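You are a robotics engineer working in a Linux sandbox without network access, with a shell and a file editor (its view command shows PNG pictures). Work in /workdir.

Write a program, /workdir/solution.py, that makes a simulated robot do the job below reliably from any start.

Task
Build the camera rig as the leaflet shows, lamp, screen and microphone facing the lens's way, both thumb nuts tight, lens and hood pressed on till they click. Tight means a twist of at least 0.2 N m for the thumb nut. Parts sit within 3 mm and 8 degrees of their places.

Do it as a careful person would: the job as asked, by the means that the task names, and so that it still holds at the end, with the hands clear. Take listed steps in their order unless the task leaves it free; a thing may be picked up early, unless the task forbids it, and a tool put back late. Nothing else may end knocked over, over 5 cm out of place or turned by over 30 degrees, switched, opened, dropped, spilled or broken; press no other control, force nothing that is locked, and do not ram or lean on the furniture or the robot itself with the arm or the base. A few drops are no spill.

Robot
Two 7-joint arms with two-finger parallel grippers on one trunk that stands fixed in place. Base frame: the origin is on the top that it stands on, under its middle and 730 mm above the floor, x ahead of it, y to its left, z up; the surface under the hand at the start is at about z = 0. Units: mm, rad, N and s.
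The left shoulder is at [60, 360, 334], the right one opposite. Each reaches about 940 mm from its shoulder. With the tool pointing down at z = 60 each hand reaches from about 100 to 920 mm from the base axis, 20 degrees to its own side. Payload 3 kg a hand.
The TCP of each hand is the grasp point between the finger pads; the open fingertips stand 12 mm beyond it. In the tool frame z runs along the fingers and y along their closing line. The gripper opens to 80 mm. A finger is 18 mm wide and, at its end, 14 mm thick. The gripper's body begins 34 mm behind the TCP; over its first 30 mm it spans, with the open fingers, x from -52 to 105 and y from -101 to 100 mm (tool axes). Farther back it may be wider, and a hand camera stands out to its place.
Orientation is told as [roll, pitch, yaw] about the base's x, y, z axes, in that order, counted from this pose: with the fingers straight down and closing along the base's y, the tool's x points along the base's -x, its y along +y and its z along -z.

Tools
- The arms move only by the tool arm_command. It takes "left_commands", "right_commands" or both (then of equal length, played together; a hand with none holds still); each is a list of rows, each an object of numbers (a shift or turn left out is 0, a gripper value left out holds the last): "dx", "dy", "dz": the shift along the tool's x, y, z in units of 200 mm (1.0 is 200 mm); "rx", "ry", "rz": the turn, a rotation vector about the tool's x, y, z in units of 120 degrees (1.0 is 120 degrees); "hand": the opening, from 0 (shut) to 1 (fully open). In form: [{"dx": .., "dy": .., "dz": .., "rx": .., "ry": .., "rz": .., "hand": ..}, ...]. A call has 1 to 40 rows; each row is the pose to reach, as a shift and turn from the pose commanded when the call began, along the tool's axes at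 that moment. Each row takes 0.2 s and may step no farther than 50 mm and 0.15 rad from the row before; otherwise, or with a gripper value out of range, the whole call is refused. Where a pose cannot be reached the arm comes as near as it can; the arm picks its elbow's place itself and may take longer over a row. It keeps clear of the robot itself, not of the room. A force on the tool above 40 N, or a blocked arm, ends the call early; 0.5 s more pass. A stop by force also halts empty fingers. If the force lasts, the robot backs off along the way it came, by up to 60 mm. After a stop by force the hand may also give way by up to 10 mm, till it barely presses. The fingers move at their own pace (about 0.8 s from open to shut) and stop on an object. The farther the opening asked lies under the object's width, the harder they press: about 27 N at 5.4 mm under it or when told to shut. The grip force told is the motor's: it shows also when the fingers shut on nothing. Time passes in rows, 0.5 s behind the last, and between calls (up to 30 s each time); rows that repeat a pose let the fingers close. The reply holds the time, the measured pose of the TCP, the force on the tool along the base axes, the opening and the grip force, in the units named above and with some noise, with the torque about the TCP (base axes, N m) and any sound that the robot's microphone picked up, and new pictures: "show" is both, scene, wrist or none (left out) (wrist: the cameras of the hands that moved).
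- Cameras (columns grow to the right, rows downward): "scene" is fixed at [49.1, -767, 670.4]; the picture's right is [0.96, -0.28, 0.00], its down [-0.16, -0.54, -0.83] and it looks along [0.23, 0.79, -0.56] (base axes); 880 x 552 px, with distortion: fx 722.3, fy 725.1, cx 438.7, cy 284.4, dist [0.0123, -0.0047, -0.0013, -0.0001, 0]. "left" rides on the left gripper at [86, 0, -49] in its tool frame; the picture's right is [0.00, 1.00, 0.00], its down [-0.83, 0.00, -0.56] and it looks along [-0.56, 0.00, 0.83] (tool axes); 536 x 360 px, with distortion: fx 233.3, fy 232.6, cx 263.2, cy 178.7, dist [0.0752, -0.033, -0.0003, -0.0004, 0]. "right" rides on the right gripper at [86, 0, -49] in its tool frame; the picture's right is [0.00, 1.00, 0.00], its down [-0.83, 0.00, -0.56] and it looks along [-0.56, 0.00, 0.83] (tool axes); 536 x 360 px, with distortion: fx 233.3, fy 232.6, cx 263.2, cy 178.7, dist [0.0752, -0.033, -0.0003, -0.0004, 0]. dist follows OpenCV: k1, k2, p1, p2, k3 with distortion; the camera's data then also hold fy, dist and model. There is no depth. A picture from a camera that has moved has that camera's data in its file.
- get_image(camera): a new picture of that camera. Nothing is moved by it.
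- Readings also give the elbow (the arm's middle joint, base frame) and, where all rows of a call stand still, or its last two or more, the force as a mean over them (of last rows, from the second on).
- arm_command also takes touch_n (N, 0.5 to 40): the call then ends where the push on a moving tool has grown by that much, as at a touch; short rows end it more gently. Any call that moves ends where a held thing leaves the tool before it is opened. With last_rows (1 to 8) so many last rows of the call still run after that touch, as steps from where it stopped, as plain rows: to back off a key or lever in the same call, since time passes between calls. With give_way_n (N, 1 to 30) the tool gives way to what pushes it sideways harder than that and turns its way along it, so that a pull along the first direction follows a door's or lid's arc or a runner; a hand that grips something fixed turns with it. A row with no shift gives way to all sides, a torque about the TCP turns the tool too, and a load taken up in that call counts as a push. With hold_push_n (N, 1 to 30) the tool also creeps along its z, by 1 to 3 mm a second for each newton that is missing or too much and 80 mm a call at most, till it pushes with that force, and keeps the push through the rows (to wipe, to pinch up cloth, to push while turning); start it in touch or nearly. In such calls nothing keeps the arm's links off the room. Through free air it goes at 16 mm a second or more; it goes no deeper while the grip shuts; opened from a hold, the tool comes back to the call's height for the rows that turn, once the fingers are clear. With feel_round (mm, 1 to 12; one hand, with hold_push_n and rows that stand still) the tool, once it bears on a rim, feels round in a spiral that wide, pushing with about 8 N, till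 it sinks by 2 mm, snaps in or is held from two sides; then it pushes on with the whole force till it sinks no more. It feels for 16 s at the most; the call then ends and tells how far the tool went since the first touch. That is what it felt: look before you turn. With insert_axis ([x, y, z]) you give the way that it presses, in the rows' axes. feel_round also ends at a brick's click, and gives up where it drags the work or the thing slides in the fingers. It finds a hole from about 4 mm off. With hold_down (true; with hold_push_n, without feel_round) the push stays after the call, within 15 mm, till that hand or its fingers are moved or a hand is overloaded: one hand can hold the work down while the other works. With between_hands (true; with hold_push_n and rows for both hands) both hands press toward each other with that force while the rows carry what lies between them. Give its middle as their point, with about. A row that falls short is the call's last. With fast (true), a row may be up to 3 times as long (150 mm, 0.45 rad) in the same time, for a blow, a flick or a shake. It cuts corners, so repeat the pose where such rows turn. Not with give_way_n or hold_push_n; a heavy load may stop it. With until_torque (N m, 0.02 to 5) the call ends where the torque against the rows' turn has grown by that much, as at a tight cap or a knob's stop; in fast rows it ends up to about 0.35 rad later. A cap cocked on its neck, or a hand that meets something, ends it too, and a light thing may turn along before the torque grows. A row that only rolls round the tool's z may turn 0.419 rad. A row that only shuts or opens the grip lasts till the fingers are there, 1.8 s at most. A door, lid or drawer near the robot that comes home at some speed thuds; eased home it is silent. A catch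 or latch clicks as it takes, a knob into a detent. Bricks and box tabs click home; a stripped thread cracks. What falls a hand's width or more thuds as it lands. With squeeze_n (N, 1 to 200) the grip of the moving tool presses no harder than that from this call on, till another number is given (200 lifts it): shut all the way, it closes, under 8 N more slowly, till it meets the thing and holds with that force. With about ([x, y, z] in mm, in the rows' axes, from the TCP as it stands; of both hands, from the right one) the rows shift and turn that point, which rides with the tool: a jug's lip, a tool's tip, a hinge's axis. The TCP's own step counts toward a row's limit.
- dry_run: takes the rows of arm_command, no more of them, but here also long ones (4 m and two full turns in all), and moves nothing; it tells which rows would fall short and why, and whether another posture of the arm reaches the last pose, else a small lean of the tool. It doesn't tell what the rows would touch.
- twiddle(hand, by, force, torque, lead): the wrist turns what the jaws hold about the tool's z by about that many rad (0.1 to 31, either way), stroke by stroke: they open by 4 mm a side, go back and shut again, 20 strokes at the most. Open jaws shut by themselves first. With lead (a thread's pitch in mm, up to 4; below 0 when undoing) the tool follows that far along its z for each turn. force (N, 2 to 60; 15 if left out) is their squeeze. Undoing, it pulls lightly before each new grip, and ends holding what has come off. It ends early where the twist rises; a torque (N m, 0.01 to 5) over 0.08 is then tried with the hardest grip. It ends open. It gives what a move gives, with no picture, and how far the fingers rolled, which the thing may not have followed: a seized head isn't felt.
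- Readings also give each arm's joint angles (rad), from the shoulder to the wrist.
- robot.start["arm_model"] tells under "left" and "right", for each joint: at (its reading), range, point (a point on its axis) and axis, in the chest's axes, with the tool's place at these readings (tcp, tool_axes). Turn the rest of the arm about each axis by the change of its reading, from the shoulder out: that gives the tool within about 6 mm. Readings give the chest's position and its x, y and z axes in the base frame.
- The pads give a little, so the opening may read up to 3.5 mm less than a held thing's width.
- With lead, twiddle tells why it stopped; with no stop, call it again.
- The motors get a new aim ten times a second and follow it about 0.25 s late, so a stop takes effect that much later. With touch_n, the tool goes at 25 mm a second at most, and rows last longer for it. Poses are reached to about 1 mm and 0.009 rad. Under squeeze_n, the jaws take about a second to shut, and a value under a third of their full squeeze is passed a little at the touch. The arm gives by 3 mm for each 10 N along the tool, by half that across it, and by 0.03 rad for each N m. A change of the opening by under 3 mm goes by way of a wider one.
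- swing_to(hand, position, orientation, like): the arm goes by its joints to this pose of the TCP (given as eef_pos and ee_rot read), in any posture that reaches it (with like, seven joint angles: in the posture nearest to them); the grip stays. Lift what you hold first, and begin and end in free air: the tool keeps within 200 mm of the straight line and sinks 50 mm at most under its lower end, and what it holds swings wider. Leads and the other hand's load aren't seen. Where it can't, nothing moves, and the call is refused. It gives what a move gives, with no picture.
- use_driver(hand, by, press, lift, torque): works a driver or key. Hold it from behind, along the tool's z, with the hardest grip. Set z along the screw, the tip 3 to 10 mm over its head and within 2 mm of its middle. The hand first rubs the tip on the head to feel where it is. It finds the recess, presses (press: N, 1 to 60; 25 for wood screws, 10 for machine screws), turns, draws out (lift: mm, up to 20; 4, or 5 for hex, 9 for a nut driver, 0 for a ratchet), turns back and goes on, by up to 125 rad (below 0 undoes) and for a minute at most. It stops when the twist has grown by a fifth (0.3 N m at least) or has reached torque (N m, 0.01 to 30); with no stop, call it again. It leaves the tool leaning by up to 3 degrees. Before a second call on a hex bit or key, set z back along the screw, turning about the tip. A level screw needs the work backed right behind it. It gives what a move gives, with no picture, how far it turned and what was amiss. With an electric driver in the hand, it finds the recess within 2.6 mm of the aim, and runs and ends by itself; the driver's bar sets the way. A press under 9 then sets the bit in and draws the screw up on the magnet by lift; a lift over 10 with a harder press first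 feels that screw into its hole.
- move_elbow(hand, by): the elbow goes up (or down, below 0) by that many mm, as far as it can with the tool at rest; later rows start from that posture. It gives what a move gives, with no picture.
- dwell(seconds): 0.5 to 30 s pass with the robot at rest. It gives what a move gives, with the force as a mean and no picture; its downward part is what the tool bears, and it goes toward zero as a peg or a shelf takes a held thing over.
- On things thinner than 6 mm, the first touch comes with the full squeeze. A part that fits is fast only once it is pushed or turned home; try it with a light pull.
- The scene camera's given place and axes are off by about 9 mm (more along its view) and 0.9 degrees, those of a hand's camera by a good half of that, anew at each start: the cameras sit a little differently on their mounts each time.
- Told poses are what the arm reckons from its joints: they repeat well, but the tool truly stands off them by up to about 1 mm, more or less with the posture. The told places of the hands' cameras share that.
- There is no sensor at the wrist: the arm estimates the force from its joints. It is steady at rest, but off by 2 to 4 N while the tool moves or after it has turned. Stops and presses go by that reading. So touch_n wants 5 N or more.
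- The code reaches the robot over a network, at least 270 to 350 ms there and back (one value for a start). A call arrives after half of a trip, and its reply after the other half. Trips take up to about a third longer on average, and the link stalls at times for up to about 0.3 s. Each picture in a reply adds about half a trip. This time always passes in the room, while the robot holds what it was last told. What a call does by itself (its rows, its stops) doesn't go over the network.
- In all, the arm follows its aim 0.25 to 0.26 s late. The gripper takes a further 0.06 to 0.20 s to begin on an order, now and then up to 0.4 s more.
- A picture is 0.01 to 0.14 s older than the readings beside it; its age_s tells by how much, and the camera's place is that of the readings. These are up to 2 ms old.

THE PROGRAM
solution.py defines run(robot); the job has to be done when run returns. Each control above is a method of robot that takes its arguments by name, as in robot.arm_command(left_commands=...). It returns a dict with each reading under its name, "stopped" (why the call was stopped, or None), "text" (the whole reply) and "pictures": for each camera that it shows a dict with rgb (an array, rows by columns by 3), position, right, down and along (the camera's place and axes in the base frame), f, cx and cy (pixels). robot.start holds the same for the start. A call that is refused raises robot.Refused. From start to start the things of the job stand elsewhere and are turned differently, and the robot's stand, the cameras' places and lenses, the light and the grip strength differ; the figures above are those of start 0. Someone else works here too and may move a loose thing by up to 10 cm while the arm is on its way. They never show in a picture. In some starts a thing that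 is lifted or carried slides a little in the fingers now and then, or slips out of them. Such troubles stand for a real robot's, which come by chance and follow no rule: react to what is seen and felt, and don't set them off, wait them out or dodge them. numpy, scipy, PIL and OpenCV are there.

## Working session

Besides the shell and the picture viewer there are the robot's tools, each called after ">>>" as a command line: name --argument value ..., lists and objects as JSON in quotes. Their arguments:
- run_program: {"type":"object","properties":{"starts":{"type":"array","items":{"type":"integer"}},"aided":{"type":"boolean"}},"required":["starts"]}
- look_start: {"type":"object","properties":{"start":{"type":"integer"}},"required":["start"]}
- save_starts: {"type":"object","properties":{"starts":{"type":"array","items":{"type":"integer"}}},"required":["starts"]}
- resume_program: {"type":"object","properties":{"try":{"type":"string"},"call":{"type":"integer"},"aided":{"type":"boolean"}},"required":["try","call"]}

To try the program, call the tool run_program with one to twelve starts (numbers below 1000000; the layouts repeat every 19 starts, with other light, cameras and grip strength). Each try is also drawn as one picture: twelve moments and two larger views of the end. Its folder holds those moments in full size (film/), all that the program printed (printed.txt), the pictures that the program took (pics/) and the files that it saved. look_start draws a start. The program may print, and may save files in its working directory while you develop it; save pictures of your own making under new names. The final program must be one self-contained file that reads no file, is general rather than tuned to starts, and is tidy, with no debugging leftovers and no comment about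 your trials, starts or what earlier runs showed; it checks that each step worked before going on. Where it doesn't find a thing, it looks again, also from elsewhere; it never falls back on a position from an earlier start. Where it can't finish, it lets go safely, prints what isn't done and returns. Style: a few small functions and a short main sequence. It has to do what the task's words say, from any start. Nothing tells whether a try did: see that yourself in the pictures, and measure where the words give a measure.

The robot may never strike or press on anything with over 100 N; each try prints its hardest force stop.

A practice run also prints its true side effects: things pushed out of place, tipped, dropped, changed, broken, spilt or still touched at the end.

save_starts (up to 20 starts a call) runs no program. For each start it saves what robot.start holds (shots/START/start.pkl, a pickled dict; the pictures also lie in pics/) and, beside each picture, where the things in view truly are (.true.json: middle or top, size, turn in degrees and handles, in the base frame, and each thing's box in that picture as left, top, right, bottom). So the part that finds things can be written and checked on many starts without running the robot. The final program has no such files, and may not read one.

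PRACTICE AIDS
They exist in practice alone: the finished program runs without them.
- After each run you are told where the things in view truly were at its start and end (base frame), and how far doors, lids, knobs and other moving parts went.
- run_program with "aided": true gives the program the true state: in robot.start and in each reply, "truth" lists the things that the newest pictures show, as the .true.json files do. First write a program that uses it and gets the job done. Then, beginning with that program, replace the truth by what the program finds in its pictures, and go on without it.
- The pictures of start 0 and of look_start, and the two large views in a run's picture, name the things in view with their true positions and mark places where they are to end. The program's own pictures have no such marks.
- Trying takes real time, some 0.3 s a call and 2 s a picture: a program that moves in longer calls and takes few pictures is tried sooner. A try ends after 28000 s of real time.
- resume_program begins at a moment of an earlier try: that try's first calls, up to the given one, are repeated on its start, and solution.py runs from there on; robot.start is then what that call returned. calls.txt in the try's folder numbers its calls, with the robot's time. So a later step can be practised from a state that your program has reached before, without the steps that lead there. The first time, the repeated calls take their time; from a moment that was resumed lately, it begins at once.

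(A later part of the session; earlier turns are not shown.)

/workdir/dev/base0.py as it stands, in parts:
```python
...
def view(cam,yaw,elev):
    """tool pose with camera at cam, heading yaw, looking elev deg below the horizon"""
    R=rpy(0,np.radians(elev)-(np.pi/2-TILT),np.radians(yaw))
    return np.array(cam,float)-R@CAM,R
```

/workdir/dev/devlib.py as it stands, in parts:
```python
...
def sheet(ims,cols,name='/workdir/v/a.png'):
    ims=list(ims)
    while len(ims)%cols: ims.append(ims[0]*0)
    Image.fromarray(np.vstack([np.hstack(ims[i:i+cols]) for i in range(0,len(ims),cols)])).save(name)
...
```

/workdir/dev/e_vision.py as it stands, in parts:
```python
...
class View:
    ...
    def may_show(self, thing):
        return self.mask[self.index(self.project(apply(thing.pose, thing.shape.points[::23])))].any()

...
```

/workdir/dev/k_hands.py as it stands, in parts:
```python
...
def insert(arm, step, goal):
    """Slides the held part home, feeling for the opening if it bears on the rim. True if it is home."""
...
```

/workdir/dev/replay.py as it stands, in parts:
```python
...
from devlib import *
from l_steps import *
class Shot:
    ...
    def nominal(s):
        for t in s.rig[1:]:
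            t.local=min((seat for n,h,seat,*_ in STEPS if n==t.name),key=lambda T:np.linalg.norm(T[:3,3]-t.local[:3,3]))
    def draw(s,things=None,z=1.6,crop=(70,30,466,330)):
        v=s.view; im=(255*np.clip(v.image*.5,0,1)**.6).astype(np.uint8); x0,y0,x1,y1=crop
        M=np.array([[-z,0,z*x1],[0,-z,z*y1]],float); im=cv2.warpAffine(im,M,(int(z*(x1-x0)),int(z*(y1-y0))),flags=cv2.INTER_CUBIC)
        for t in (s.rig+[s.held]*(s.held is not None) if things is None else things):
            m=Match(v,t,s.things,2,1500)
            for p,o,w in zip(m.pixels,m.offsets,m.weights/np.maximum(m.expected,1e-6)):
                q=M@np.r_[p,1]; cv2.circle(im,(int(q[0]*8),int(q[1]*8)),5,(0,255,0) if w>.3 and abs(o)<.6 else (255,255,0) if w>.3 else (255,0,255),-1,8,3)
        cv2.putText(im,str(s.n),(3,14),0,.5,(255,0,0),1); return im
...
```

>>> run_program --starts '[10,1,3,9,0,14]'

```text
start 10: the program ran to its end; ended at 1083 s after 405 calls; force stops 0; side effects: rig lamp is still touched; picture: runs/016_start10/film.png
truly, at the start (base frame, mm): rig baseplate middle [430.0, -77.0, 69.0], turned -104.0 degrees; release plate middle [565.0, 275.0, 11.0], turned 159.0 degrees; video camera middle [393.0, 118.0, 39.0], turned -66.0 degrees; camera battery middle [236.0, 141.0, 21.0], turned 115.0 degrees; memory card middle [535.0, 205.0, 21.0], turned -123.0 degrees; side grip middle [386.0, -268.0, 45.0], turned 16.0 degrees; side grip middle [323.0, -358.0, 45.0], turned -106.0 degrees; bridge bar middle [236.0, 35.0, 10.0], turned 23.0 degrees; video lamp middle [222.0, -132.0, 26.0], turned 55.0 degrees; amber filter middle [455.0, -260.0, 34.0], turned -104.0 degrees; microphone middle [202.0, -368.0, 18.0], turned 136.0 degrees; windscreen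 middle [588.0, -433.0, 20.0], turned 2.0 degrees; monitor middle [257.0, 217.0, 31.0], turned 177.0 degrees; power bank middle [551.0, -363.0, 20.0], turned -97.0 degrees; thumb nut middle [452.0, -448.0, 7.0], turned -34.0 degrees; camera lens middle [484.0, 116.0, 26.0], turned 6.0 degrees
truly, at the end (base frame, mm): rig baseplate middle [428.0, -76.0, 69.0], turned -104.0 degrees; release plate middle [404.0, -70.0, 25.0], turned -104.0 degrees; video camera middle [401.0, -69.0, 65.0], turned -104.0 degrees; side grip middle [385.0, -144.0, 59.0], turned 180.0 degrees; bridge bar middle [404.0, -70.0, 115.0], turned -104.0 degrees; video lamp middle [333.0, 430.0, 463.0], turned -90.0 degrees; amber filter middle [455.0, -260.0, 34.0], turned -104.0 degrees; shock mount middle [396.0, -103.0, 130.0], turned 76.0 degrees; microphone middle [202.0, -368.0, 18.0], turned 136.0 degrees; windscreen middle [588.0, -433.0, 20.0], turned 2.0 degrees; monitor middle [257.0, 217.0, 31.0], turned 177.0 degrees; power bank middle [474.0, -42.0, 34.0], turned 76.0 degrees; thumb nut middle [423.0, 4.0, 120.0], turned 73.0 degrees; thumb nut middle [385.0, -144.0, 120.0], turned -76.0 degrees; camera lens middle [356.0, -57.0, 59.0], turned 76.0 degrees; lens hood middle [328.0, -50.0, 59.0], turned -104.0 degrees
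the release plate has slid in the fingers; trying again
the power bank is not where it was; trying again
the lamp is not where it was; trying again
the left arm does not get through: it found no way there; nothing moved; trying again
the left arm does not get through: it found no way there; nothing moved; trying again
the left arm does not get through: it found no way there; nothing moved; trying again
the left arm does not get through: it found no way there; nothing moved; trying again
the left arm does not get through: it found no way there; nothing moved; trying again
the left arm does not get through: it found no way there; nothing moved; trying again
the left arm does not get through: it found no way there; nothing moved; trying again
Stopped, because the left arm does not get through: it found no way there; nothing moved. Not fitted: lamp, microphone, filter, windscreen, monitor.

start 1: the program ran to its end; ended at 925 s after 405 calls; force stops 0; side effects: none; picture: runs/016_start1/film.png
truly, at the start (base frame, mm): rig baseplate middle [419.0, -71.0, 69.0], turned -88.0 degrees; release plate middle [268.0, 63.0, 11.0], turned -150.0 degrees; video camera middle [462.0, 154.0, 39.0], turned -101.0 degrees; camera battery middle [187.0, 176.0, 21.0], turned 26.0 degrees; memory card middle [395.0, 271.0, 21.0], turned -85.0 degrees; side grip middle [485.0, -217.0, 45.0], turned -58.0 degrees; side grip middle [546.0, -443.0, 45.0], turned 84.0 degrees; bridge bar middle [180.0, -91.0, 10.0], turned 75.0 degrees; video lamp middle [369.0, -266.0, 26.0], turned 4.0 degrees; amber filter middle [542.0, -349.0, 34.0], turned -102.0 degrees; shock mount middle [420.0, -206.0, 17.0], turned 23.0 degrees; microphone middle [293.0, -105.0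, 18.0], turned 106.0 degrees; windscreen middle [178.0, -258.0, 20.0], turned -176.0 degrees; monitor middle [530.0, 229.0, 31.0], turned -89.0 degrees; power bank middle [367.0, -357.0, 20.0], turned -31.0 degrees; thumb nut middle [295.0, -233.0, 7.0], turned -78.0 degrees
truly, at the end (base frame, mm): rig baseplate middle [419.0, -70.0, 69.0], turned -88.0 degrees; release plate middle [394.0, -71.0, 25.0], turned 92.0 degrees; video camera middle [390.0, -71.0, 65.0], turned -88.0 degrees; camera battery middle [393.0, -31.0, 81.0], turned 92.0 degrees; side grip middle [392.0, 5.0, 59.0], turned -72.0 degrees; side grip middle [395.0, -147.0, 59.0], turned 177.0 degrees; bridge bar middle [394.0, -72.0, 115.0], turned -89.0 degrees; video lamp middle [369.0, -266.0, 26.0], turned 4.0 degrees; amber filter middle [542.0, -349.0, 34.0], turned -102.0 degrees; shock mount middle [420.0, -206.0, 17.0], turned 23.0 degrees; microphone middle [262.0, 292.0, 18.0], turned 45.0 degrees; windscreen middle [178.0, -258.0, 20.0], turned -176.0 degrees; monitor middle [530.0, 229.0, 31.0], turned -89.0 degrees; power bank middle [454.0, -25.0, 34.0], turned 92.0 degrees; thumb nut middle [392.0, 5.0, 120.0], turned -111.0 degrees; thumb nut middle [250.0, -178.0, 7.0], turned -91.0 degrees
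the left hand cannot get to its place; trying again
the memory card has slid in the fingers; trying again
the left hand cannot get to its place; trying again
the memory card has slid in the fingers; trying again
the right hand cannot get to its place; trying again
the right arm does not get through: it found no way there; nothing moved; trying again
the thumb nut is not where it was; trying again
Stopped, because the thumb nut is nowhere to be seen. Not fitted: thumb nut, thumb nut, lens, hood, shock mount, lamp, microphone, filter, windscreen, monitor.

start 3: the program ran to its end; ended at 829 s after 362 calls; force stops 0; side effects: none; picture: runs/016_start3/film.png
truly, at the start (base frame, mm): rig baseplate middle [430.0, 13.0, 69.0], turned -86.0 degrees; release plate middle [182.0, 208.0, 11.0], turned 55.0 degrees; video camera middle [483.0, 264.0, 39.0], turned -83.0 degrees; camera battery middle [363.0, 184.0, 21.0], turned -117.0 degrees; memory card middle [384.0, 288.0, 21.0], turned -85.0 degrees; side grip middle [368.0, -151.0, 45.0], turned 164.0 degrees; side grip middle [300.0, -251.0, 45.0], turned -118.0 degrees; bridge bar middle [268.0, 50.0, 10.0], turned -89.0 degrees; video lamp middle [168.0, 107.0, 26.0], turned -112.0 degrees; amber filter middle [444.0, -148.0, 34.0], turned -78.0 degrees; shock mount middle [327.0, 55.0, 17.0], turned 120.0 degrees; microphone middle [372.0, -234.0, 18.0], turned 42.0 degrees; windscreen middle [530.0, -249.0, 20.0], turned -19.0 degrees; monitor middle [517.0, 441.0, 31.0], turned -177.0 degrees; power bank middle [208.0, -213.0, 20.0], turned -155.0 degrees; thumb nut middle [239.0, -122.0, 7.0], turned -96.0 degrees
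truly, at the end (base frame, mm): rig baseplate middle [437.0, 12.0, 69.0], turned -89.0 degrees; release plate middle [412.0, 12.0, 25.0], turned 91.0 degrees; video camera middle [409.0, 12.0, 65.0], turned -89.0 degrees; camera battery middle [412.0, 52.0, 81.0], turned -89.0 degrees; side grip middle [411.0, 88.0, 59.0], turned -135.0 degrees; side grip middle [413.0, -64.0, 59.0], turned -178.0 degrees; bridge bar middle [412.0, 11.0, 115.0], turned -89.0 degrees; video lamp middle [168.0, 107.0, 26.0], turned -112.0 degrees; amber filter middle [444.0, -148.0, 34.0], turned -78.0 degrees; shock mount middle [327.0, 55.0, 17.0], turned 120.0 degrees; microphone middle [372.0, -234.0, 18.0], turned 42.0 degrees; windscreen middle [530.0, -249.0, 20.0], turned -19.0 degrees; monitor middle [517.0, 441.0, 31.0], turned -177.0 degrees; power bank middle [472.0, 57.0, 34.0], turned -89.0 degrees; thumb nut middle [239.0, -122.0, 7.0], turned -96.0 degrees; thumb nut middle [411.0, 88.0, 120.0], turned 141.0 degrees
the release plate is not where it was; trying again
the right arm finds no clear way; trying again
the thumb nut is not where it was; trying again
Stopped, because the thumb nut is nowhere to be seen. Not fitted: thumb nut, thumb nut, lens, hood, shock mount, lamp, microphone, filter, windscreen, monitor.

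start 9: the program ran to its end; ended at 106 s after 51 calls; force stops 1, the hardest at 51 N; side effects: none; picture: runs/016_start9/film.png
truly, at the start (base frame, mm): rig baseplate middle [399.0, -77.0, 69.0], turned -180.0 degrees; release plate middle [340.0, 294.0, 11.0], turned 120.0 degrees; video camera middle [461.0, 130.0, 39.0], turned -98.0 degrees; camera battery middle [673.0, 190.0, 21.0], turned -89.0 degrees; memory card middle [465.0, 252.0, 21.0], turned -62.0 degrees; side grip middle [387.0, -370.0, 45.0], turned -106.0 degrees; side grip middle [381.0, -279.0, 45.0], turned 115.0 degrees; bridge bar middle [259.0, -60.0, 10.0], turned 89.0 degrees; amber filter middle [579.0, -329.0, 34.0], turned -116.0 degrees; shock mount middle [364.0, 151.0, 17.0], turned -104.0 degrees; microphone middle [201.0, -232.0, 18.0], turned 130.0 degrees; windscreen middle [334.0, -212.0, 20.0], turned 77.0 degrees; monitor middle [154.0, 22.0, 31.0], turned -13.0 degrees; power bank middle [251.0, -395.0, 20.0], turned 12.0 degrees; thumb nut middle [398.0, -203.0, 7.0], turned 36.0 degrees; thumb nut middle [475.0, -193.0, 7.0], turned 108.0 degrees
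truly, at the end (base frame, mm): rig baseplate middle [399.0, -77.0, 69.0], turned -180.0 degrees; release plate middle [340.0, 294.0, 11.0], turned 120.0 degrees; video camera middle [461.0, 130.0, 39.0], turned -98.0 degrees; camera battery middle [673.0, 190.0, 21.0], turned -89.0 degrees; memory card middle [465.0, 252.0, 21.0], turned -62.0 degrees; side grip middle [387.0, -370.0, 45.0], turned -106.0 degrees; side grip middle [381.0, -279.0, 45.0], turned 115.0 degrees; bridge bar middle [259.0, -60.0, 10.0], turned 89.0 degrees; amber filter middle [579.0, -329.0, 34.0], turned -116.0 degrees; shock mount middle [364.0, 151.0, 17.0], turned -104.0 degrees; microphone middle [201.0, -232.0, 18.0], turned 130.0 degrees; windscreen middle [334.0, -212.0, 20.0], turned 77.0 degrees; monitor middle [154.0, 22.0, 31.0], turned -13.0 degrees; power bank middle [251.0, -395.0, 20.0], turned 12.0 degrees; thumb nut middle [398.0, -203.0, 7.0], turned 36.0 degrees; thumb nut middle [475.0, -193.0, 7.0], turned 108.0 degrees
Stopped, because the left arm does not get through: stopped (left hand): the force on the tool passed its limit at 51 N (the readings are from after the stop); the commanded pose is now the measured one. Not fitted: release plate, power bank, camera, memory card, battery, side grip, side grip, bridge bar, thumb nut, thumb nut, lens, hood, shock mount, lamp, microphone, filter, windscreen, monitor.

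start 0: the program ran to its end; ended at 230 s after 92 calls; force stops 0; side effects: rig monitor is still touched; picture: runs/016_start0/film.png
truly, at the start (base frame, mm): rig baseplate middle [448.0, 56.0, 69.0], turned 86.0 degrees; video camera middle [472.0, 238.0, 39.0], turned -103.0 degrees; camera battery middle [527.0, 439.0, 21.0], turned -23.0 degrees; memory card middle [523.0, 380.0, 21.0], turned -58.0 degrees; side grip middle [311.0, -106.0, 45.0], turned -49.0 degrees; side grip middle [402.0, -82.0, 45.0], turned 153.0 degrees; bridge bar middle [193.0, 39.0, 10.0], turned 59.0 degrees; video lamp middle [334.0, 52.0, 26.0], turned 96.0 degrees; amber filter middle [535.0, -247.0, 34.0], turned -119.0 degrees; shock mount middle [287.0, 26.0, 17.0], turned -148.0 degrees; microphone middle [334.0, -289.0, 18.0], turned 35.0 degrees; windscreen middle [168.0, -227.0, 20.0], turned -26.0 degrees; monitor middle [333.0, 233.0, 31.0], turned -75.0 degrees; power bank middle [144.0, -99.0, 20.0], turned 162.0 degrees; thumb nut middle [532.0, -321.0, 7.0], turned -154.0 degrees; thumb nut middle [399.0, -242.0, 7.0], turned -179.0 degrees
truly, at the end (base frame, mm): rig baseplate middle [383.0, 94.0, 69.0], turned 90.0 degrees; video camera middle [472.0, 249.0, 39.0], turned -111.0 degrees; camera battery middle [527.0, 439.0, 21.0], turned -23.0 degrees; memory card middle [523.0, 380.0, 21.0], turned -58.0 degrees; side grip middle [311.0, -106.0, 45.0], turned -49.0 degrees; side grip middle [402.0, -82.0, 45.0], turned 153.0 degrees; bridge bar middle [193.0, 39.0, 10.0], turned 59.0 degrees; video lamp middle [272.0, 79.0, 26.0], turned 157.0 degrees; amber filter middle [535.0, -247.0, 34.0], turned -119.0 degrees; shock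 mount middle [287.0, 26.0, 17.0], turned -148.0 degrees; microphone middle [334.0, -289.0, 18.0], turned 35.0 degrees; windscreen middle [168.0, -227.0, 20.0], turned -26.0 degrees; monitor middle [341.0, -431.0, 463.0], turned -180.0 degrees; power bank middle [144.0, -99.0, 20.0], turned 162.0 degrees; thumb nut middle [532.0, -321.0, 7.0], turned -154.0 degrees; thumb nut middle [399.0, -242.0, 7.0], turned -179.0 degrees
the right arm does not get through: stopped (right hand): the held thing left the tool; the commanded pose is now the measured one; trying again
the baseplate is not where it was; trying again
the camera has moved; trying again
the monitor has slid in the fingers; trying again
Stopped, because no hand gets at the lamp or its place. Not fitted: release plate, power bank, camera, memory card, battery, side grip, side grip, bridge bar, thumb nut, thumb nut, lens, hood, shock mount, lamp, microphone, filter, windscreen, monitor.

start 14: the program ran to its end; ended at 813 s after 365 calls; force stops 1, the hardest at 40 N; side effects: none; picture: runs/016_start14/film.png
truly, at the start (base frame, mm): rig baseplate middle [372.0, -134.0, 69.0], turned 11.0 degrees; release plate middle [189.0, 46.0, 11.0], turned -44.0 degrees; video camera middle [477.0, 164.0, 39.0], turned -73.0 degrees; camera battery middle [264.0, 156.0, 21.0], turned -105.0 degrees; memory card middle [592.0, 258.0, 21.0], turned -88.0 degrees; side grip middle [349.0, -268.0, 45.0], turned -69.0 degrees; side grip middle [440.0, -23.0, 45.0], turned 2.0 degrees; bridge bar middle [149.0, -156.0, 10.0], turned -51.0 degrees; video lamp middle [355.0, 16.0, 26.0], turned 71.0 degrees; amber filter middle [513.0, -362.0, 34.0], turned -85.0 degrees; shock mount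 middle [317.0, -411.0, 17.0], turned -103.0 degrees; microphone middle [602.0, -355.0, 18.0], turned 65.0 degrees; windscreen middle [410.0, -305.0, 20.0], turned 122.0 degrees; monitor middle [342.0, 256.0, 31.0], turned -113.0 degrees; power bank middle [398.0, -386.0, 20.0], turned 39.0 degrees; thumb nut middle [430.0, 50.0, 7.0], turned -35.0 degrees
truly, at the end (base frame, mm): rig baseplate middle [372.0, -134.0, 69.0], turned 11.0 degrees; release plate middle [377.0, -158.0, 25.0], turned 11.0 degrees; video camera middle [377.0, -162.0, 65.0], turned 11.0 degrees; camera battery middle [338.0, -166.0, 81.0], turned -168.0 degrees; side grip middle [451.0, -144.0, 59.0], turned -73.0 degrees; side grip middle [302.0, -173.0, 59.0], turned -107.0 degrees; bridge bar middle [377.0, -158.0, 115.0], turned 11.0 degrees; video lamp middle [355.0, 16.0, 26.0], turned 71.0 degrees; amber filter middle [513.0, -362.0, 34.0], turned -85.0 degrees; shock mount middle [317.0, -411.0, 17.0], turned -103.0 degrees; microphone middle [602.0, -355.0, 18.0], turned 65.0 degrees; windscreen middle [410.0, -305.0, 20.0], turned 122.0 degrees; monitor middle [342.0, 256.0, 31.0], turned -113.0 degrees; power bank middle [321.0, -107.0, 34.0], turned 11.0 degrees; thumb nut middle [302.0, -173.0, 120.0], turned -108.0 degrees; thumb nut middle [186.0, -27.0, 7.0], turned 19.0 degrees
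the right arm does not get through: stopped (right hand): the force on the tool passed its limit at 40 N (the readings are from after the stop); the commanded pose is now the measured one; trying again
the thumb nut has slid in the fingers; trying again
the thumb nut is not where it was; trying again
Stopped, because the thumb nut is nowhere to be seen. Not fitted: thumb nut, thumb nut, lens, hood, shock mount, lamp, microphone, filter, windscreen, monitor.
```

```bash
cd /workdir
cat > dev/cl.sh <<'E'
#!/bin/bash
grep -E "^ +#|passed its limit|left the tool|REFUSED|thud|blocked|short" "$1/calls.log" | grep -vE "${3:-NOTHING}" | sed -E "s/arm_command //; s/'(left|right)_commands'/rows/; s/ M\[[^]]*\]//; s/\(the readings are from after the stop\)//; s/; the commanded pose [^{]*//; s/the force on the tool changed by as much as was asked/TOUCH/; s/stopped in //; s/\((left|right) hand\)//; s/ +/ /g; s/\[ /[/g; s/'//g; s/^ # //; s/-0\. /0 /g; s/\. / /g; s/-0\.\]/0]/g; s/\.\]/]/g; s/ +/ /g" | cut -c1-${2:-200}
E
dev/cl.sh runs/016_start10 150 "# rig"
```

```text
##### shut in []
===== pick release plate left w32 tilt 48 cost 0.9
close-up release plate [0.79] [-0.5 0.88 -0.58]
opening 31.30 32
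grip [0.75] [-3.66 -0.05 3.55 -0.22 -1.98 0.1 ]
!!!!! the release plate has slid in the fingers
grip [0.8] [-1.49 0.02 1.03 -0.01 -0.93 -0.12]
off [-0.4 0 0.9 0.4 -0.1 0.2]
push 4 [0 0.3 4.6 0 0.1 0.2] 
push -7 [0.2 0.3 -2.6 -0.2 0.2 0.1] TOUCH 
seated release plate 0.79 0.49 [0.2 1.1 -3.5 1.8 1.2 0.4]
===== pick power bank right w32 tilt 12 cost 0.6
close-up power bank [0.34, 0.41, 0.41] [-4.15 0.52 9.59]
!!!!! the power bank is not where it was
look again power bank 1.15 [551.06 -392.27 0 ]
===== pick power bank right w32 tilt 12 cost 0.3
close-up power bank [1.14] [1.19 -0.1 -0.48]
opening 32.00 32
grip [0.57] [0.73 -0.31 -2 0.32 -2.75 -0.25]
off [-0.3 0.8 0.5 -0.1 0 0.4]
push 8 [-0.2 0.1 7.3 -0.1 -0.1 -0.1] 
push 3 [-0.1 0.1 3.7 -0.1 0 -0.1] 
push -7 [-0.1 0 3.6 -0.2 -0.2 -0.1] TOUCH 
grip [0.61] [0.46 -0.3 -1.58 0.7 -2.61 -0.07]
off [-0.2 0.3 -0.2 0.1 0.3 0.1]
push 8 [0.1 0.2 7.9 0.2 0.2 0 ] 
push 3 [0.3 0.1 3.6 0.2 0.2 0 ] 
push -7 [0.2 0 3.2 0.1 0.1 0.1] TOUCH 
grip [0.62] [0.29 -0.29 -1.22 0.96 -2.59 0.1 ]
off [-0.6 0.1 -0.3 -0.1 0.2 -0.1]
push 8 [-0.2 0.3 10.2 -0.1 0.2 -0.1] TOUCH 
felt [0.6 0 2.2 -0.8 -1.4 0 ] row 2 : it sank and bears again, or is held from two sides
push -7 [0.6 -0.2 1.9 -0.8 -1.6 0 ] TOUCH 
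seated power bank 0.87 0.62 [-0.1 0.1 0.4 0.1 -0.2 0.1]
===== pick camera left w53 tilt 12 cost 0.4
close-up camera [0.93] [0.86 1.5 -0.19]
opening 53.00 53
grip [0.56] [0.07 0.31 0.14 0.14 -0.55 0.34]
off [1 0.3 0.2 -0.1 0.1 0.2]
push 5 [0.1 -0.4 5.4 -0.1 0 0.2] 
push -7 [0 0 0.8 -0.1 0 0.2] TOUCH 
seated camera 0.69 0.35 [-0.5 0.2 0.2 -0.1 0.1 0.2]
===== pick memory card left w2.2 tilt -0 cost 0.2
close-up memory card [0.96] [-1.36 0.06 -0.43]
opening 1.40 2.20
grip [0.38, 0.31, 0.18] [-2.35 0.49 -0.11 -0.36 -1.32 0.15]
off [-0.3 -0.1 -0.2 0.1 0.2 -0.3]
push 16 [0.5 0 19.2 -0.1 0.2 0.1] TOUCH 
felt [1.1 2.1 0.6 0.4 -0.2 0.2] row 2 : it sank and bears again, or is held from two sides
push -7 [1.5 2.5 0.6 0.5 -0.3 0.1] TOUCH 
seated memory card 0.64 0.36 [0.6 -0.3 0 0.3 -0.4 1 ]
===== pick battery right w30 tilt -0 cost 0.4
close-up battery [1.07] [0.98 0.26 -0.35]
opening 29.20 30
grip [0.64] [2.01 -0.25 -0.78 0.13 -1.94 -0.03]
off [2.1 0.6 -1.1 -0.2 -1.1 0.1]
off [0.7 0.5 0 0.1 -0.2 0.1]
push 26 [0.8 0.9 26.4 0.1 -0.2 0.1] 
push 3 [0.6 0.2 3.5 0.1 -0.5 0.1] 
push -7 [1.9 0.3 -0.1 -0.1 -0.4 0 ] TOUCH 
seated battery 0.74 0.37 [0.2 -0.2 1.1 0 1.4 0 ]
===== pick side grip right w27.8 tilt 36 cost 0.3
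close-up side grip [1.02] [0.41 1.18 0 ]
opening 27.20 27.80
grip [0.7] [0.58 -0.22 -0.14 0.28 -0.28 0.19]
off [0.7 -0.6 -0.4 0 -0.2 -0.3]
push 101 [-0.1 -0.1 101.4 0 -0.2 -0.2] 
push 3 [0.5 -0.5 3.3 0 -0.2 -0.3] 
push -7 [0.7 -0.3 1.3 0 -0.2 -0.3] TOUCH 
seated side grip 0.67 0.65 [-0.1 0 0.9 -0.2 0 0 ]
===== pick side grip left w27.8 tilt -0 cost 0.5
close-up side grip [1.05] [1.09 0.23 0 ]
opening 27.50 27.80
grip [0.79] [-0.41 0.51 -0.44 -0.04 0.48 -0.02]
off [0 -0.2 0.5 -0.1 0.2 0.3]
push 101 [-0.3 -0.1 101.4 -0.1 0.2 0.3] 
push 3 [0 -0.1 2.5 -0.1 0.2 0.3] 
push -7 [0.2 0.1 0.5 -0.1 0.2 0.3] TOUCH 
seated side grip 0.80 0.26 [0.3 -0.1 0.2 -0.1 -0.2 0 ]
===== pick bridge bar right w36 tilt 12 cost 1.1
close-up bridge bar [1.11] [-1.09 1.03 0.03]
opening 35.70 36
grip [0.8] [-1.25 -0.27 3.49 0.18 -0.73 0.09]
off [-0.4 0.2 -0.2 -0.1 0.4 -0.1]
push 10 [-0.1 0.3 9.7 -0.2 -0.1 -0.1] 
push 3 [-0.2 0.2 2.8 -0.2 0 -0.1] 
push -7 [-0.2 0.2 0.4 0.1 0.1 0 ] TOUCH 
seated bridge bar 0.88 0.38 [-0.1 0.1 -0.5 0 0.7 0 ]
===== pick thumb nut left w27 tilt -0 cost 1.1
close-up thumb nut [0.73, 0.63, 0.63] [0.78 -1.26 0 ]
opening 25.80 27
grip [0.42, 0.29, 0.3] [-1.03 0.37 0.11 -0.15 -0.3 -0.02]
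off [-0.1 -0.1 0.3 -0.2 -0.1 0.1]
on rod [0.3 0 7.8 -0.1 -0.1 0.2]
twiddled [-1.3 -2.3 3.9 -0.9 0.5 -170.7] 18.68 None
twiddled [-1.8 -3 1.5 -0.9 0.6 -171.1] 15.71 None
twiddled [-0.1 -3.4 1.3 0.3 0.3 -86.6] 4.75 the twist at the wrist rose to the torque asked for
seated thumb nut 0.67 0.31 [-0.2 0.4 0.6 0.2 0.2 0 ]
##### set aside thumb nut 48
===== pick thumb nut right w27 tilt 48 cost 1.0
close-up thumb nut [0.68, 0.58, 0.58] [0.4 1.41 0 ]
opening 25.80 27
grip [0.76] [0.64 -0.18 -0.08 0.04 -0.85 0.01]
put down [0.4 0.4 0.7 -0.2 -0.3 0.1]
close-up thumb nut [0.99] [0.01 -0.41 0 ]
===== pick thumb nut left w27 tilt -0 cost 1.1
close-up thumb nut [0.89] [-0.33 -0.51 0 ]
opening 25.80 27
grip [0.42, 0.25, 0.26] [-1.76 0.4 0.48 -0.08 -0.62 -0.04]
off [0.3 -0.1 0.5 0.1 0.2 0.3]
on rod [0.1 0 6.9 0.1 0.2 0.3]
twiddled [-2.3 0.1 2.4 0.4 -0.9 119.3] 19.90 None
twiddled [-2.7 0.2 -1.1 0 -0.8 119 ] 15.71 None
twiddled [-1.6 -2.9 -1.3 0.4 0 -80.2] 3.40 the twist at the wrist rose to the torque asked for
seated thumb nut 0.64 0.24 [-1 0.2 1.3 0.2 0.2 0 ]
===== pick lens right w48 tilt -24 cost 0.7
close-up lens [0.7, 0.6, 0.6] [-0.32 0.32 0 ]
opening 47.60 48
grip [0.64] [0.52 -0.05 -1.02 -0.07 0.63 0.04]
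off [-0.5 0.7 -0.2 -0.1 0.3 0.1]
push 3 [-0.5 -0.3 4.5 -0.2 -0.2 -0.1] 
push -7 [-1.2 -0.3 0.1 -0.1 -0.1 0 ] TOUCH snap
seated lens 0.63 0.38 [0 1.2 0.4 0.6 0.1 0 ]
===== pick hood right w53.6 tilt -24 cost 0.8
close-up hood [1.14] [-0.29 0.96 0 ]
opening 51.70 53.60
grip [0.83] [0.89 -0.16 -1.02 0.12 -0.24 -0.05]
off [0.6 0 0.3 -0.3 0.1 -0.2]
push 4 [0 0.3 3.8 -0.3 0.1 -0.2] 
push -7 [-0.9 -0.2 1.1 -0.2 -0.3 -0.2] TOUCH snap
seated hood 0.77 0.72 [-0.1 -0.1 0.5 0 0.1 0 ]
===== pick shock mount right w24 tilt 12 cost 0.7
close-up shock mount [1.04] [-1.55 -0.18 -0.25]
opening 23.80 24
grip [0.64] [0.29 -0.07 -0.16 -0.05 0.29 -0.09]
off [-0.5 -0.1 -0.3 0 -0.2 -0.1]
push 8 [0.2 -0.1 8 0 -0.1 -0.1] 
push 3 [0.1 -0.3 3.1 0 -0.2 0 ] 
push -7 [0.2 -0.2 0.1 0 -0.1 -0.1] TOUCH 
seated shock mount 0.86 0.54 [-0.3 0.2 -0.8 0 0.4 0.5]
===== pick lamp left w56 tilt 12 cost 0.6
close-up lamp [0.32, 0.21, 0.21] [3.95 -4.96 7.33]
!!!!! the lamp is not where it was
look again lamp 1.16 [262.87 -185.99 0 ]
===== pick lamp left w56 tilt 24 cost 0.6
close-up lamp [0.98] [-1.15 1.15 0.24]
opening 55.80 56
397 swing_to {hand: left, position: [291.33, -46.12, 387.87]} REFUSED it found no way there; nothing moved
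!!!!! the left arm does not get through: it found no way there; nothing moved
398 swing_to {hand: left, position: [291.33, -46.12, 387.87]} REFUSED it found no way there; nothing moved
!!!!! the left arm does not get through: it found no way there; nothing moved
399 swing_to {hand: left, position: [291.33, -46.12, 387.87]} REFUSED it found no way there; nothing moved
!!!!! the left arm does not get through: it found no way there; nothing moved
400 swing_to {hand: left, position: [291.33, -46.12, 387.87]} REFUSED it found no way there; nothing moved
!!!!! the left arm does not get through: it found no way there; nothing moved
401 swing_to {hand: left, position: [291.33, -46.12, 387.87]} REFUSED it found no way there; nothing moved
!!!!! the left arm does not get through: it found no way there; nothing moved
402 swing_to {hand: left, position: [291.33, -46.12, 387.87]} REFUSED it found no way there; nothing moved
!!!!! the left arm does not get through: it found no way there; nothing moved
403 swing_to {hand: left, position: [291.33, -46.12, 387.87]} REFUSED it found no way there; nothing moved
!!!!! the left arm does not get through: it found no way there; nothing moved
```

```bash
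cd /workdir; dev/cl.sh runs/016_start10 170 | grep -E "^(rig|=====)" | sed -E 's/rig \[([^ ]*) [^]]*\]/rig \1/' | head -24; echo; dev/cl.sh runs/016_start1 170 "# (rig|opening|push [0-9]|off)" | cut -c1-170
```

```text
===== pick release plate left w32 tilt 48 cost 0.9
rig 0.76 base [0.8 0.3 0.1 0 0 0.1] mount [-0.1 0 0 -0.1 0 0 ] [-0.2 0 0.1 0 -0.2 -0.1]
rig 0.76 base [-0.2 -0.1 -0.1 0 0 0 ] mount [-0.3 0.1 0 -0.1 0 0 ] [0.4 0 -0.1 0 -0.7 -0.1]
rig 0.8 base [0.1 0 -0.1 0 0 0 ] mount [0 -0.1 -0.2 -0.1 0 0 ]
rig 0.8 base [0 0 -0.1 0 0 0 ] mount [0 -0.1 -0.2 -0.1 0 0 ]
===== pick power bank right w32 tilt 12 cost 0.6
===== pick power bank right w32 tilt 12 cost 0.3
rig 0.8 base [-0.2 -0.8 0.2 0 0 0.1] mount [0.1 -0.1 0.2 0 0 0 ] [-0.1 0 0.2 0.2 0 0.1]
rig 0.75 base [0.1 -0.6 0.2 0 0 -0.1] mount [0.1 -0.1 0.2 0 0 0 ] [0 0 0.2 0.2 0.1 0.1]
rig 0.76 base [-0.1 0.1 0.3 0 0 0 ] mount [0.1 -0.1 0.3 0 0 0 ] [0 0 0.1 0.1 0 0.1]
rig 0.74 base [0.1 -0.2 0.4 0 0 0.1] mount [0.1 -0.1 0.4 0 0 0 ] [-0.1 0 0.2 0.1 0 0.1]
rig 0.74 base [0 0 0.2 0 0 -0.1] mount [0.2 -0.1 0.3 0.1 0 0 ] [0 0 0 0.1 0 0.1]
rig 0.74 base [-0.3 -0.1 0.2 0 0 0 ] mount [0.2 -0.1 0.3 0 0 0 ] [0 0 0 0 0 0.1]
rig 0.84 base [0.1 0.2 0.2 0 0 -0.1] mount [0 -0.2 0.4 0 0 0 ]
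rig 0.84 base [0 0 0.2 0 0 0 ] mount [0 -0.2 0.4 0 0 0 ]
===== pick camera left w53 tilt 12 cost 0.4
rig 0.8 base [1.1 2.9 -0.1 0 0 0.2] mount [-0.1 0 -0.2 0 0 0 ] [0 0 0 0.2 0 0 ]
rig 0.78 base [-1.2 -0.5 -0.2 0 0 -0.2] mount [-0.3 0.1 0 -0.1 0 0 ] [0.1 0 -0.3 0.2 0 -0.1]
rig 0.77 base [0.3 0.1 0 0 0 0 ] mount [0 0 0.1 0 0 0 ]
rig 0.77 base [0 0 0 0 0 0] mount [0 0 0.1 0 0 0 ]
===== pick memory card left w2.2 tilt -0 cost 0.2
rig 0.73 base [-0.8 -0.5 0 0 0 0 ] mount [-0.2 0 0 0 0 0 ] [0 0 0 0 0 0]
rig 0.72 base [-0.1 0.2 0 0 0 0.1] mount [-0.2 0 0 0 0 0 ] [0 0 0 0 0 0]
rig 0.74 base [-0.2 0 -0.1 0 0 0.1] mount [0 0.1 -0.1 0 0 0 ]

##### shut in [microphone]
##### set aside microphone 0
===== pick microphone right w19 tilt 24 cost 0.7
close-up microphone [0.91] [0 0.14 0.13]
grip [0.73] [-0.76 -0.03 0.31 -0.03 0.64 0.09]
put down [0.2 -0.4 -0.5 0.1 -0.1 0.1]
close-up microphone [1.04] [-0.36 1.44 -0.08]
===== pick release plate left w32 tilt 48 cost 0.9
close-up release plate [0.81] [-0.88 0.88 0 ]
!!!!! the left hand cannot get to its place
===== pick release plate left w70 tilt 24 cost 0.9
close-up release plate [0.92] [0.01 -0.02 0.12]
grip [0.82] [0.5 0.3 0.21 0 -0.85 0 ]
push -7 [-0.1 0.1 0.1 0 -0.1 -0.1] TOUCH 
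seated release plate 0.76 0.34 [0.3 -0.6 -2.9 0.1 1 -0.3]
===== pick power bank left w32 tilt 12 cost 0.8
close-up power bank [1.25] [-0.49 -0.12 -0.02]
grip [0.38, 0.23, 0.26] [-0.38 0.08 0.04 0.26 -2.17 -0.03]
push -7 [0.7 -0.6 0.4 -0.3 0 0.1] TOUCH 
seated power bank 0.82 0.60 [0 0.3 0.3 -0.1 -0.3 0.5]
===== pick camera left w53 tilt 12 cost 0.2
close-up camera [0.87] [0.82 0.66 -0.08]
grip [0.47, 0.34, 0.35] [0.8 -0.03 -0.64 -0.06 -0.33 0.12]
push -7 [0.2 -0.3 1.9 0.1 0 -0.3] TOUCH 
seated camera 0.67 0.36 [0.1 0.3 -0.1 0 -0.2 0 ]
===== pick memory card left w2.2 tilt 36 cost 0.4
close-up memory card [0.65, 0.47, 0.47] [-0.22 4.69 0 ]
grip [0.0, -0.12, 0.24] [4.53 -2.38 1.5 0.18 10.07 -0.06]
!!!!! the memory card has slid in the fingers
grip [0.75] [0.78 0.22 -0.26 -0.31 -0.29 0.09]
felt [-2 -0.7 22.4 0 0.1 1.8] None 
!!!!! the left hand cannot get to its place
grip [0.76] [0.35 0.33 -0.45 -0.41 -0.43 0.07]
felt [3.7 -6.3 11.2 -0.4 0.3 0.2] row 2 : it sank and bears again, or is held from two sides
push -7 [2.2 -5.9 10.3 -0.4 0.6 0 ] TOUCH 
grip [0.29, 0.19, -0.1] [-2.87 0.52 -2.21 -0.77 -1.6 0.03]
push -7 [0.2 -0.9 8.6 0.1 -0.2 0 ] TOUCH 
grip [0.48, -0.11, -0.09] [-3.64 0.82 -2.72 -1.61 -2.25 0.06]
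!!!!! the memory card has slid in the fingers
grip [0.04, -0.07, -0.04] [-0.12 -0.36 0.94 0 -0.4 0 ]
push -7 [-1.6 0.3 1.1 -0.3 0.3 -0.1] TOUCH 
seated memory card 0.30 0.68 [0 0 0 0 0 0]
===== pick battery right w30 tilt 12 cost 0.5
close-up battery [1.29] [-0.65 0.21 0.55]
grip [0.79] [1.44 -0.05 -0.79 0.05 -2.05 0.05]
push -7 [0.7 -0.4 1 0.2 -0.5 0.2] TOUCH 
seated battery 0.77 0.52 [0 -0.1 0.9 -0.4 1.1 0.1]
===== pick side grip right w27.8 tilt 12 cost 0.3
close-up side grip [0.9] [-0.48 0.51 0 ]
grip [0.83] [-0.55 -0.04 -0.65 0.09 0.04 0.02]
push -7 [0.4 -0.4 0.3 -0.2 -0.1 0.1] TOUCH 
seated side grip 0.57 0.17 [-0.6 0.6 0.2 0.3 0.3 0 ]
===== pick side grip right w27.8 tilt -0 cost 0.3
close-up side grip [0.83] [0.36 0.04 0 ]
grip [0.49, 0.41, 0.37] [-1.31 -0.06 0.35 0.07 -0.99 0.02]
!!!!! the right hand cannot get to its place
246 swing_to {hand: right, position: [396.36, -146.42, 363.83]} REFUSED it found no way there; nothing moved
!!!!! the right arm does not get through: it found no way there; nothing moved
grip [0.51, 0.4, 0.39] [-1.22 -0.04 0.06 0.03 -1.12 0.02]
felt [3.5 -0.1 30.6 0 -1.1 0 ] None 
push -7 [3.6 0 -0.7 0 -1.1 0 ] TOUCH 
seated side grip 0.40 0.53 [-1.4 -1 -1.6 -0.6 0.1 0 ]
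===== pick bridge bar left w36 tilt 12 cost 1.2
close-up bridge bar [1.05] [0.92 0.37 -0.01]
grip [0.78] [0.89 0.58 -0.97 -0.15 -0.35 0.1 ]
push -7 [0.4 0.3 0.5 0.1 -0.2 -0.1] TOUCH 
seated bridge bar 0.83 0.36 [0.1 0.1 -0.2 0.1 -0.4 -0.2]
===== pick thumb nut left w27 tilt -0 cost 0.8
close-up thumb nut [0.85] [1.24 -0.3 0 ]
grip [0.51, 0.41, 0.39] [0.42 0.39 -0.73 0 0.26 0.01]
on rod [-0.3 0 7.6 -0.1 0 0.1]
twiddled [0.4 -0.8 4 -0.1 -0.2 -150.8] 18.33 None
twiddled [0 -1.2 3.2 -0.4 -0.6 168.9] 16.41 None
twiddled [-0.3 0 3.9 0.8 0.7 -98.2] 7.68 the twist at the wrist rose to the torque asked for
!!!!! the thumb nut is not where it was
look again thumb nut 0.29 [553.3 139.74 0 ]
look again thumb nut 0.47 [244.74 -582.36 0 ]
look again thumb nut 0.48 [245.07 -582.74 0 ]
```

```bash
cd /workdir; dev/cl.sh runs/016_start9 250; tail -8 runs/016_start9/calls.log | cut -c1-200; echo; dev/cl.sh runs/016_start0 200 "# (rig|push [0-9]|off)"; grep -A8 "pick baseplate" runs/016_start0/calls.log | tail -1; grep -A22 "pick baseplate" runs/016_start0/calls.log | grep -v "#" | cut -c1-210 | tail -12
```

```text
found battery 0.57
found battery 0.57
50 t104 swing_to {hand: left, position: [675.15, 373.89, 337.21]} -> [648.1 385.7 364 ] F[-8.4 -5 -1.8] o80.0 g0.0 stopped : the force on the tool passed its limit at 51 N {stops so far: 1, the hardest at 51 N, stopped (left hand): the force on the t
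46 get_image {'camera': 'right'}
47 t67 swing_to {'hand': 'right', 'position': [435.09, -188.13, 320.05]} -> [ 435.1 -188.   320.1] F[-1.   2.4 -1.2] M[ 0.07 -0.14 -0.29] o80.0 g0.1  
48 get_image {'camera': 'right'}
49 t71 swing_to {'hand': 'right', 'position': [330.0, -430.0, 480.0]} -> [ 329.8 -429.9  480.6] F[ 0.7  0.1 -0.4] M[-0.08  0.09 -0.09] o80.0 g0.1  
      # found battery 0.57
      # found battery 0.57
50 t104 swing_to {'hand': 'left', 'position': [675.15, 373.89, 337.21]} -> [648.1 385.7 364. ] F[-8.4 -5.  -1.8] M[ 0.31 -0.45  0.17] o80.0 g0.0 stopped (left hand): the force on the tool passed its l
51 t106 swing_to {'hand': 'left', 'position': [330.0, 430.0, 480.0]} -> [329.7 430.3 479.8] F[0.7 0.9 0.4] M[ 0.01 -0.01  0.09] o80.0 g0.0  {'stops so far': '1, the hardest at 51 N'}

##### turn base
===== pick baseplate right w18 tilt -0 cost 0.5
close-up baseplate [1.14] [-1.13 0.88 0.14]
opening 18.00 18
57 t124 swing_to {hand: right, position: [294.11, 113.25, 332.28]} -> [350.3 130.7 264.4] F[-0.6 -0.8 1.8] o0.0 g21.0 stopped : the held thing left the tool{stopped (right hand): the held thing left t
!!!!! the right arm does not get through: stopped : the held thing left the tool
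##### turn base
===== pick baseplate right w18 tilt -0 cost 0.1
close-up baseplate [0.0, -0.1, -0.1] [-20.65 -347.31 1.62]
!!!!! the baseplate is not where it was
look again baseplate 0.82 [383.16 92.73 0 ]
##### turn base
##### set aside camera 0
===== pick camera left w53 tilt -0 cost 0.4
close-up camera [0.5, 0.9, 0.9] [-10.35 -2.27 -7.95]
!!!!! the camera has moved
##### turn base
##### set aside monitor 0
===== pick monitor right w20 tilt 24 cost 0.9
close-up monitor [1.09] [3.3 1.54 -1.79]
opening 19.80 20
grip [0.55, 0.69, 0.73] [-4.31 0.14 -2.27 -0.07 0.09 0.02]
!!!!! the monitor has slid in the fingers
##### turn base
##### set aside lamp 0
63 t132 arm_command {'right_commands': 2} -> [349.9 128.9 319.9] F[ 1.  -1.8 -0.7] M[0.17 0.15 0.09] o31.9 g0.0  
62 t130 arm_command {'right_commands': 1} -> [349.9 128.9 319.9] F[ 1.  -1.7 -0.9] M[0.16 0.11 0.09] o31.9 g0.0  
63 t132 arm_command {'right_commands': 2} -> [349.9 128.9 319.9] F[ 1.  -1.8 -0.7] M[0.17 0.15 0.09] o31.9 g0.0  
64 t135 swing_to {'hand': 'right', 'position': [330.0, -430.0, 480.0]} -> [ 330.5 -429.6  479.9] F[1.  3.7 2.1] M[-0.09 -0.09  0.17] o31.9 g0.1  
65 t138 swing_to {'hand': 'left', 'position': [414.47, 134.24, 173.38]} -> [413.9 134.7 172.7] F[ 1.6 -3.2  1.7] M[ 0.28  0.28 -0.19] o80.0 g0.0  
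66 get_image {'camera': 'left'}
67 t141 swing_to {'hand': 'left', 'position': [321.85, 128.24, 166.77]} -> [321.7 128.4 166.8] F[ 0.4 -1.   1.1] M[ 0.14  0.1  -0.04] o80.0 g0.0  
68 get_image {'camera': 'left'}
69 t144 swing_to {'hand': 'left', 'position': [404.74, 54.9, 184.24]} -> [404.3  55.1 184.3] F[-2.7  0.  -0.7] M[-0.06 -0.08 -0.1 ] o80.0 g0.1  
70 get_image {'camera': 'left'}
71 t148 swing_to {'hand': 'left', 'position': [327.18, 35.58, 173.38]} -> [326.8  35.4 172.8] F[-1.8  1.  -0.3] M[-0.09 -0.08  0.22] o80.0 g0.1  
72 get_image {'camera': 'left'}
73 t164 arm_command {'left_commands': 1} -> [326.9  35.4 172.8] F[-1.4  0.6 -0.1] M[-0.09 -0.05  0.19] o67.0 g0.0  
```

```bash
cd /workdir; grep -A14 "pick baseplate" runs/016_start0/calls.log | head -15 | cut -c1-230; echo; grep -B3 "!!!!! the .* hand cannot" runs/016_start1/calls.log | grep -v "^--" | cut -c1-260; ls runs/016_start10/views | head -40 | tr '\n' ' '; grep -E "get_image|=====" runs/016_start10/calls.log | sed -n 23,32p
```

```text
      # ===== pick baseplate right w18 tilt -0 cost 0.5
50 t106 arm_command {'right_commands': 1} -> [ 330.5 -429.6  480. ] F[ 1.7  1.3 -0.8] M[-0.08  0.13  0.14] o31.6 g0.1  
51 t110 swing_to {'hand': 'right', 'position': [414.41, 114.29, 171.0]} -> [414.6 114.6 171.4] F[ 1.2 -2.3 -1.6] M[-0.09  0.24 -0.06] o31.6 g0.1  
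52 t111 arm_command {'right_commands': 1} -> [414.6 114.5 171.2] F[ 1.5 -1.5 -1.6] M[-0.09  0.25 -0.14] o31.6 g0.0  
53 get_image {'camera': 'right'}
      # close-up baseplate [1.14] [-1.13  0.88  0.14]
54 t115 arm_command {'right_commands': 12, 'touch_n': 9} -> [413.7 113.3 115.4] F[-0.3 -2.3  1.1] M[ 0.2   0.08 -0.02] o31.6 g0.1  
55 t117 arm_command {'right_commands': 1} -> [413.6 113.4 115.5] F[-0.6 -2.   2.2] M[0.36 0.24 0.02] o18.0 g27.1  
      # opening 18.00 18
56 t118 arm_command {'right_commands': 3} -> [413.3 113.1 131.6] F[  0.8  -0.5 -19.6] M[0.37 0.06 0.25] o18.6 g27.5  
57 t124 swing_to {'hand': 'right', 'position': [294.11, 113.25, 332.28]} -> [350.3 130.7 264.4] F[-0.6 -0.8  1.8] M[ 0.   -0.1   0.02] o0.0 g21.0 stopped (right hand): the held thing left the tool; the commanded pose is now the me
      # !!!!! the right arm does not get through: stopped (right hand): the held thing left the tool; the commanded pose is now the measured one
      # ##### turn base
      # ===== pick baseplate right w18 tilt -0 cost 0.1
58 t126 arm_command {'right_commands': 1} -> [351.1 127.2 258. ] F[-0.8 -1.7 -1. ] M[0.13 0.01 0.06] o31.9 g0.0  

70 get_image {'camera': 'left'}
      # close-up release plate [0.81] [-0.88  0.88  0.  ]
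71 t145 arm_command {'left_commands': 12, 'touch_n': 9} -> [270.8  60.4  69.3] F[ 0.4  0.2 -1.1] M[ 0.    0.12 -0.2 ] o45.9 g0.0 stopped in row 6 (left hand): the force on the tool changed by as much as was asked; the commanded pose now lies on the row's line,
      # !!!!! the left hand cannot get to its place
151 t296 arm_command {'left_commands': 2, 'hold_push_n': 10, 'feel_round': 3, 'insert_axis': [-0.44, 0.0, 0.9]} -> [ 388.8 -116.6  128. ] F[-0.9  1.3  6.8] M[ 0.15 -0.23  0.03] o1.4 g29.8  {'the left tool went since the first touch': [0.7, -1.1, -0.5]}
      # felt [-2.  -0.7 22.4 -0.   0.1  1.8] None 
152 t298 arm_command {'left_commands': 3} -> [ 391.2 -114.7  135.4] F[-1.1 -0.9 -4.2] M[ 0.1  -0.33  0.05] o1.4 g30.2  
      # !!!!! the left hand cannot get to its place
      # rig [0.76 0.5  0.   0.   0.78 0.71 0.13 0.65] base [-0.6  0.1 -0.2 -0.  -0.   0.1] mount [ 0.2  0.  -0.2 -0.  -0.  -0. ] [-0.1 -0.  -0.1 -0.  -0.2  0. ]
242 t484 arm_command {'right_commands': 1} -> [ 396.  -146.9  215.6] F[ 0.  -1.3  0. ] M[ 0.35 -0.23  0.01] o27.4 g30.3  
243 t485 arm_command {'right_commands': 3, 'touch_n': 9} -> [ 395.8 -147.4  207.2] F[ 0.1 -0.1  0.9] M[ 0.06 -0.07  0.01] o27.4 g30.2 stopped in row 3 (right hand): the force on the tool changed by as much as was asked; the commanded pose now lies on the row's
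      # !!!!! the right hand cannot get to its place
0005.pkl 0007.pkl 0009.pkl 0011.pkl 0013.pkl 0015.pkl 0017.pkl 0019.pkl 0021.pkl 0023.pkl 0026.pkl 0028.pkl 0030.pkl 0032.pkl 0034.pkl 0036.pkl 0038.pkl 0040.pkl 0042.pkl 0044.pkl 0046.pkl 0048.pkl 0053.pkl 0060.pkl 0063.pkl 0066.pkl 0072.pkl 0078.pkl 0082.pkl 0084.pkl 0086.pkl 0090.pkl 0097.pkl 0100.pkl 0106.pkl 0108.pkl 0114.pkl 0116.pkl 0123.pkl 0129.pkl       # ===== pick release plate left w32 tilt 48 cost 0.9
53 get_image {'camera': 'left'}
60 get_image {'camera': 'left'}
63 get_image {'camera': 'left'}
66 get_image {'camera': 'left'}
72 get_image {'camera': 'left'}
      # ===== pick power bank right w32 tilt 12 cost 0.6
78 get_image {'camera': 'right'}
82 get_image {'camera': 'right'}
84 get_image {'camera': 'right'}
```

```bash
cd /workdir; cat > /tmp/sh.py <<'E'
import sys; sys.path.insert(0,'/workdir/dev')
from replay import *
# usage: sh.py run:n ...
ims=[]
for a in sys.argv[1:]:
    r,n=a.split(':'); s=Shot(r,int(n)); ims.append(s.draw([t for t in s.things if t.name!='leaflet' and s.view.may_show(t)],z=1.5))
sheet(ims,3)
E
sed -i 's/^from l_steps import \*/from m_main import */; s/for n,h,seat,\*_ in STEPS if n==t.name/for n,seat in [(x.name,x.seat) for x in STEPS] if n==t.name/' dev/replay.py
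grep -E "get_image|=====" runs/016_start1/calls.log | sed -n 23,62p | sed -E "s/ get_image.*//; s/ +# ===== pick//" | tr '\n' ' '
```

```text
 microphone right w19 tilt 24 cost 0.7 53 59 65  release plate left w32 tilt 48 cost 0.9 70  release plate left w70 tilt 24 cost 0.9 76 82 85 91  power bank left w32 tilt 12 cost 0.8 96 102 105 112  camera left w53 tilt 12 cost 0.2 116 122 125 131  memory card left w2.2 tilt 36 cost 0.4 136 142 145 148 155 158 165 167 173 176 179 186  battery right w30 tilt 12 cost 0.5 191 197 200 207  side grip right w27.8 tilt 12 cost 0.3 
```

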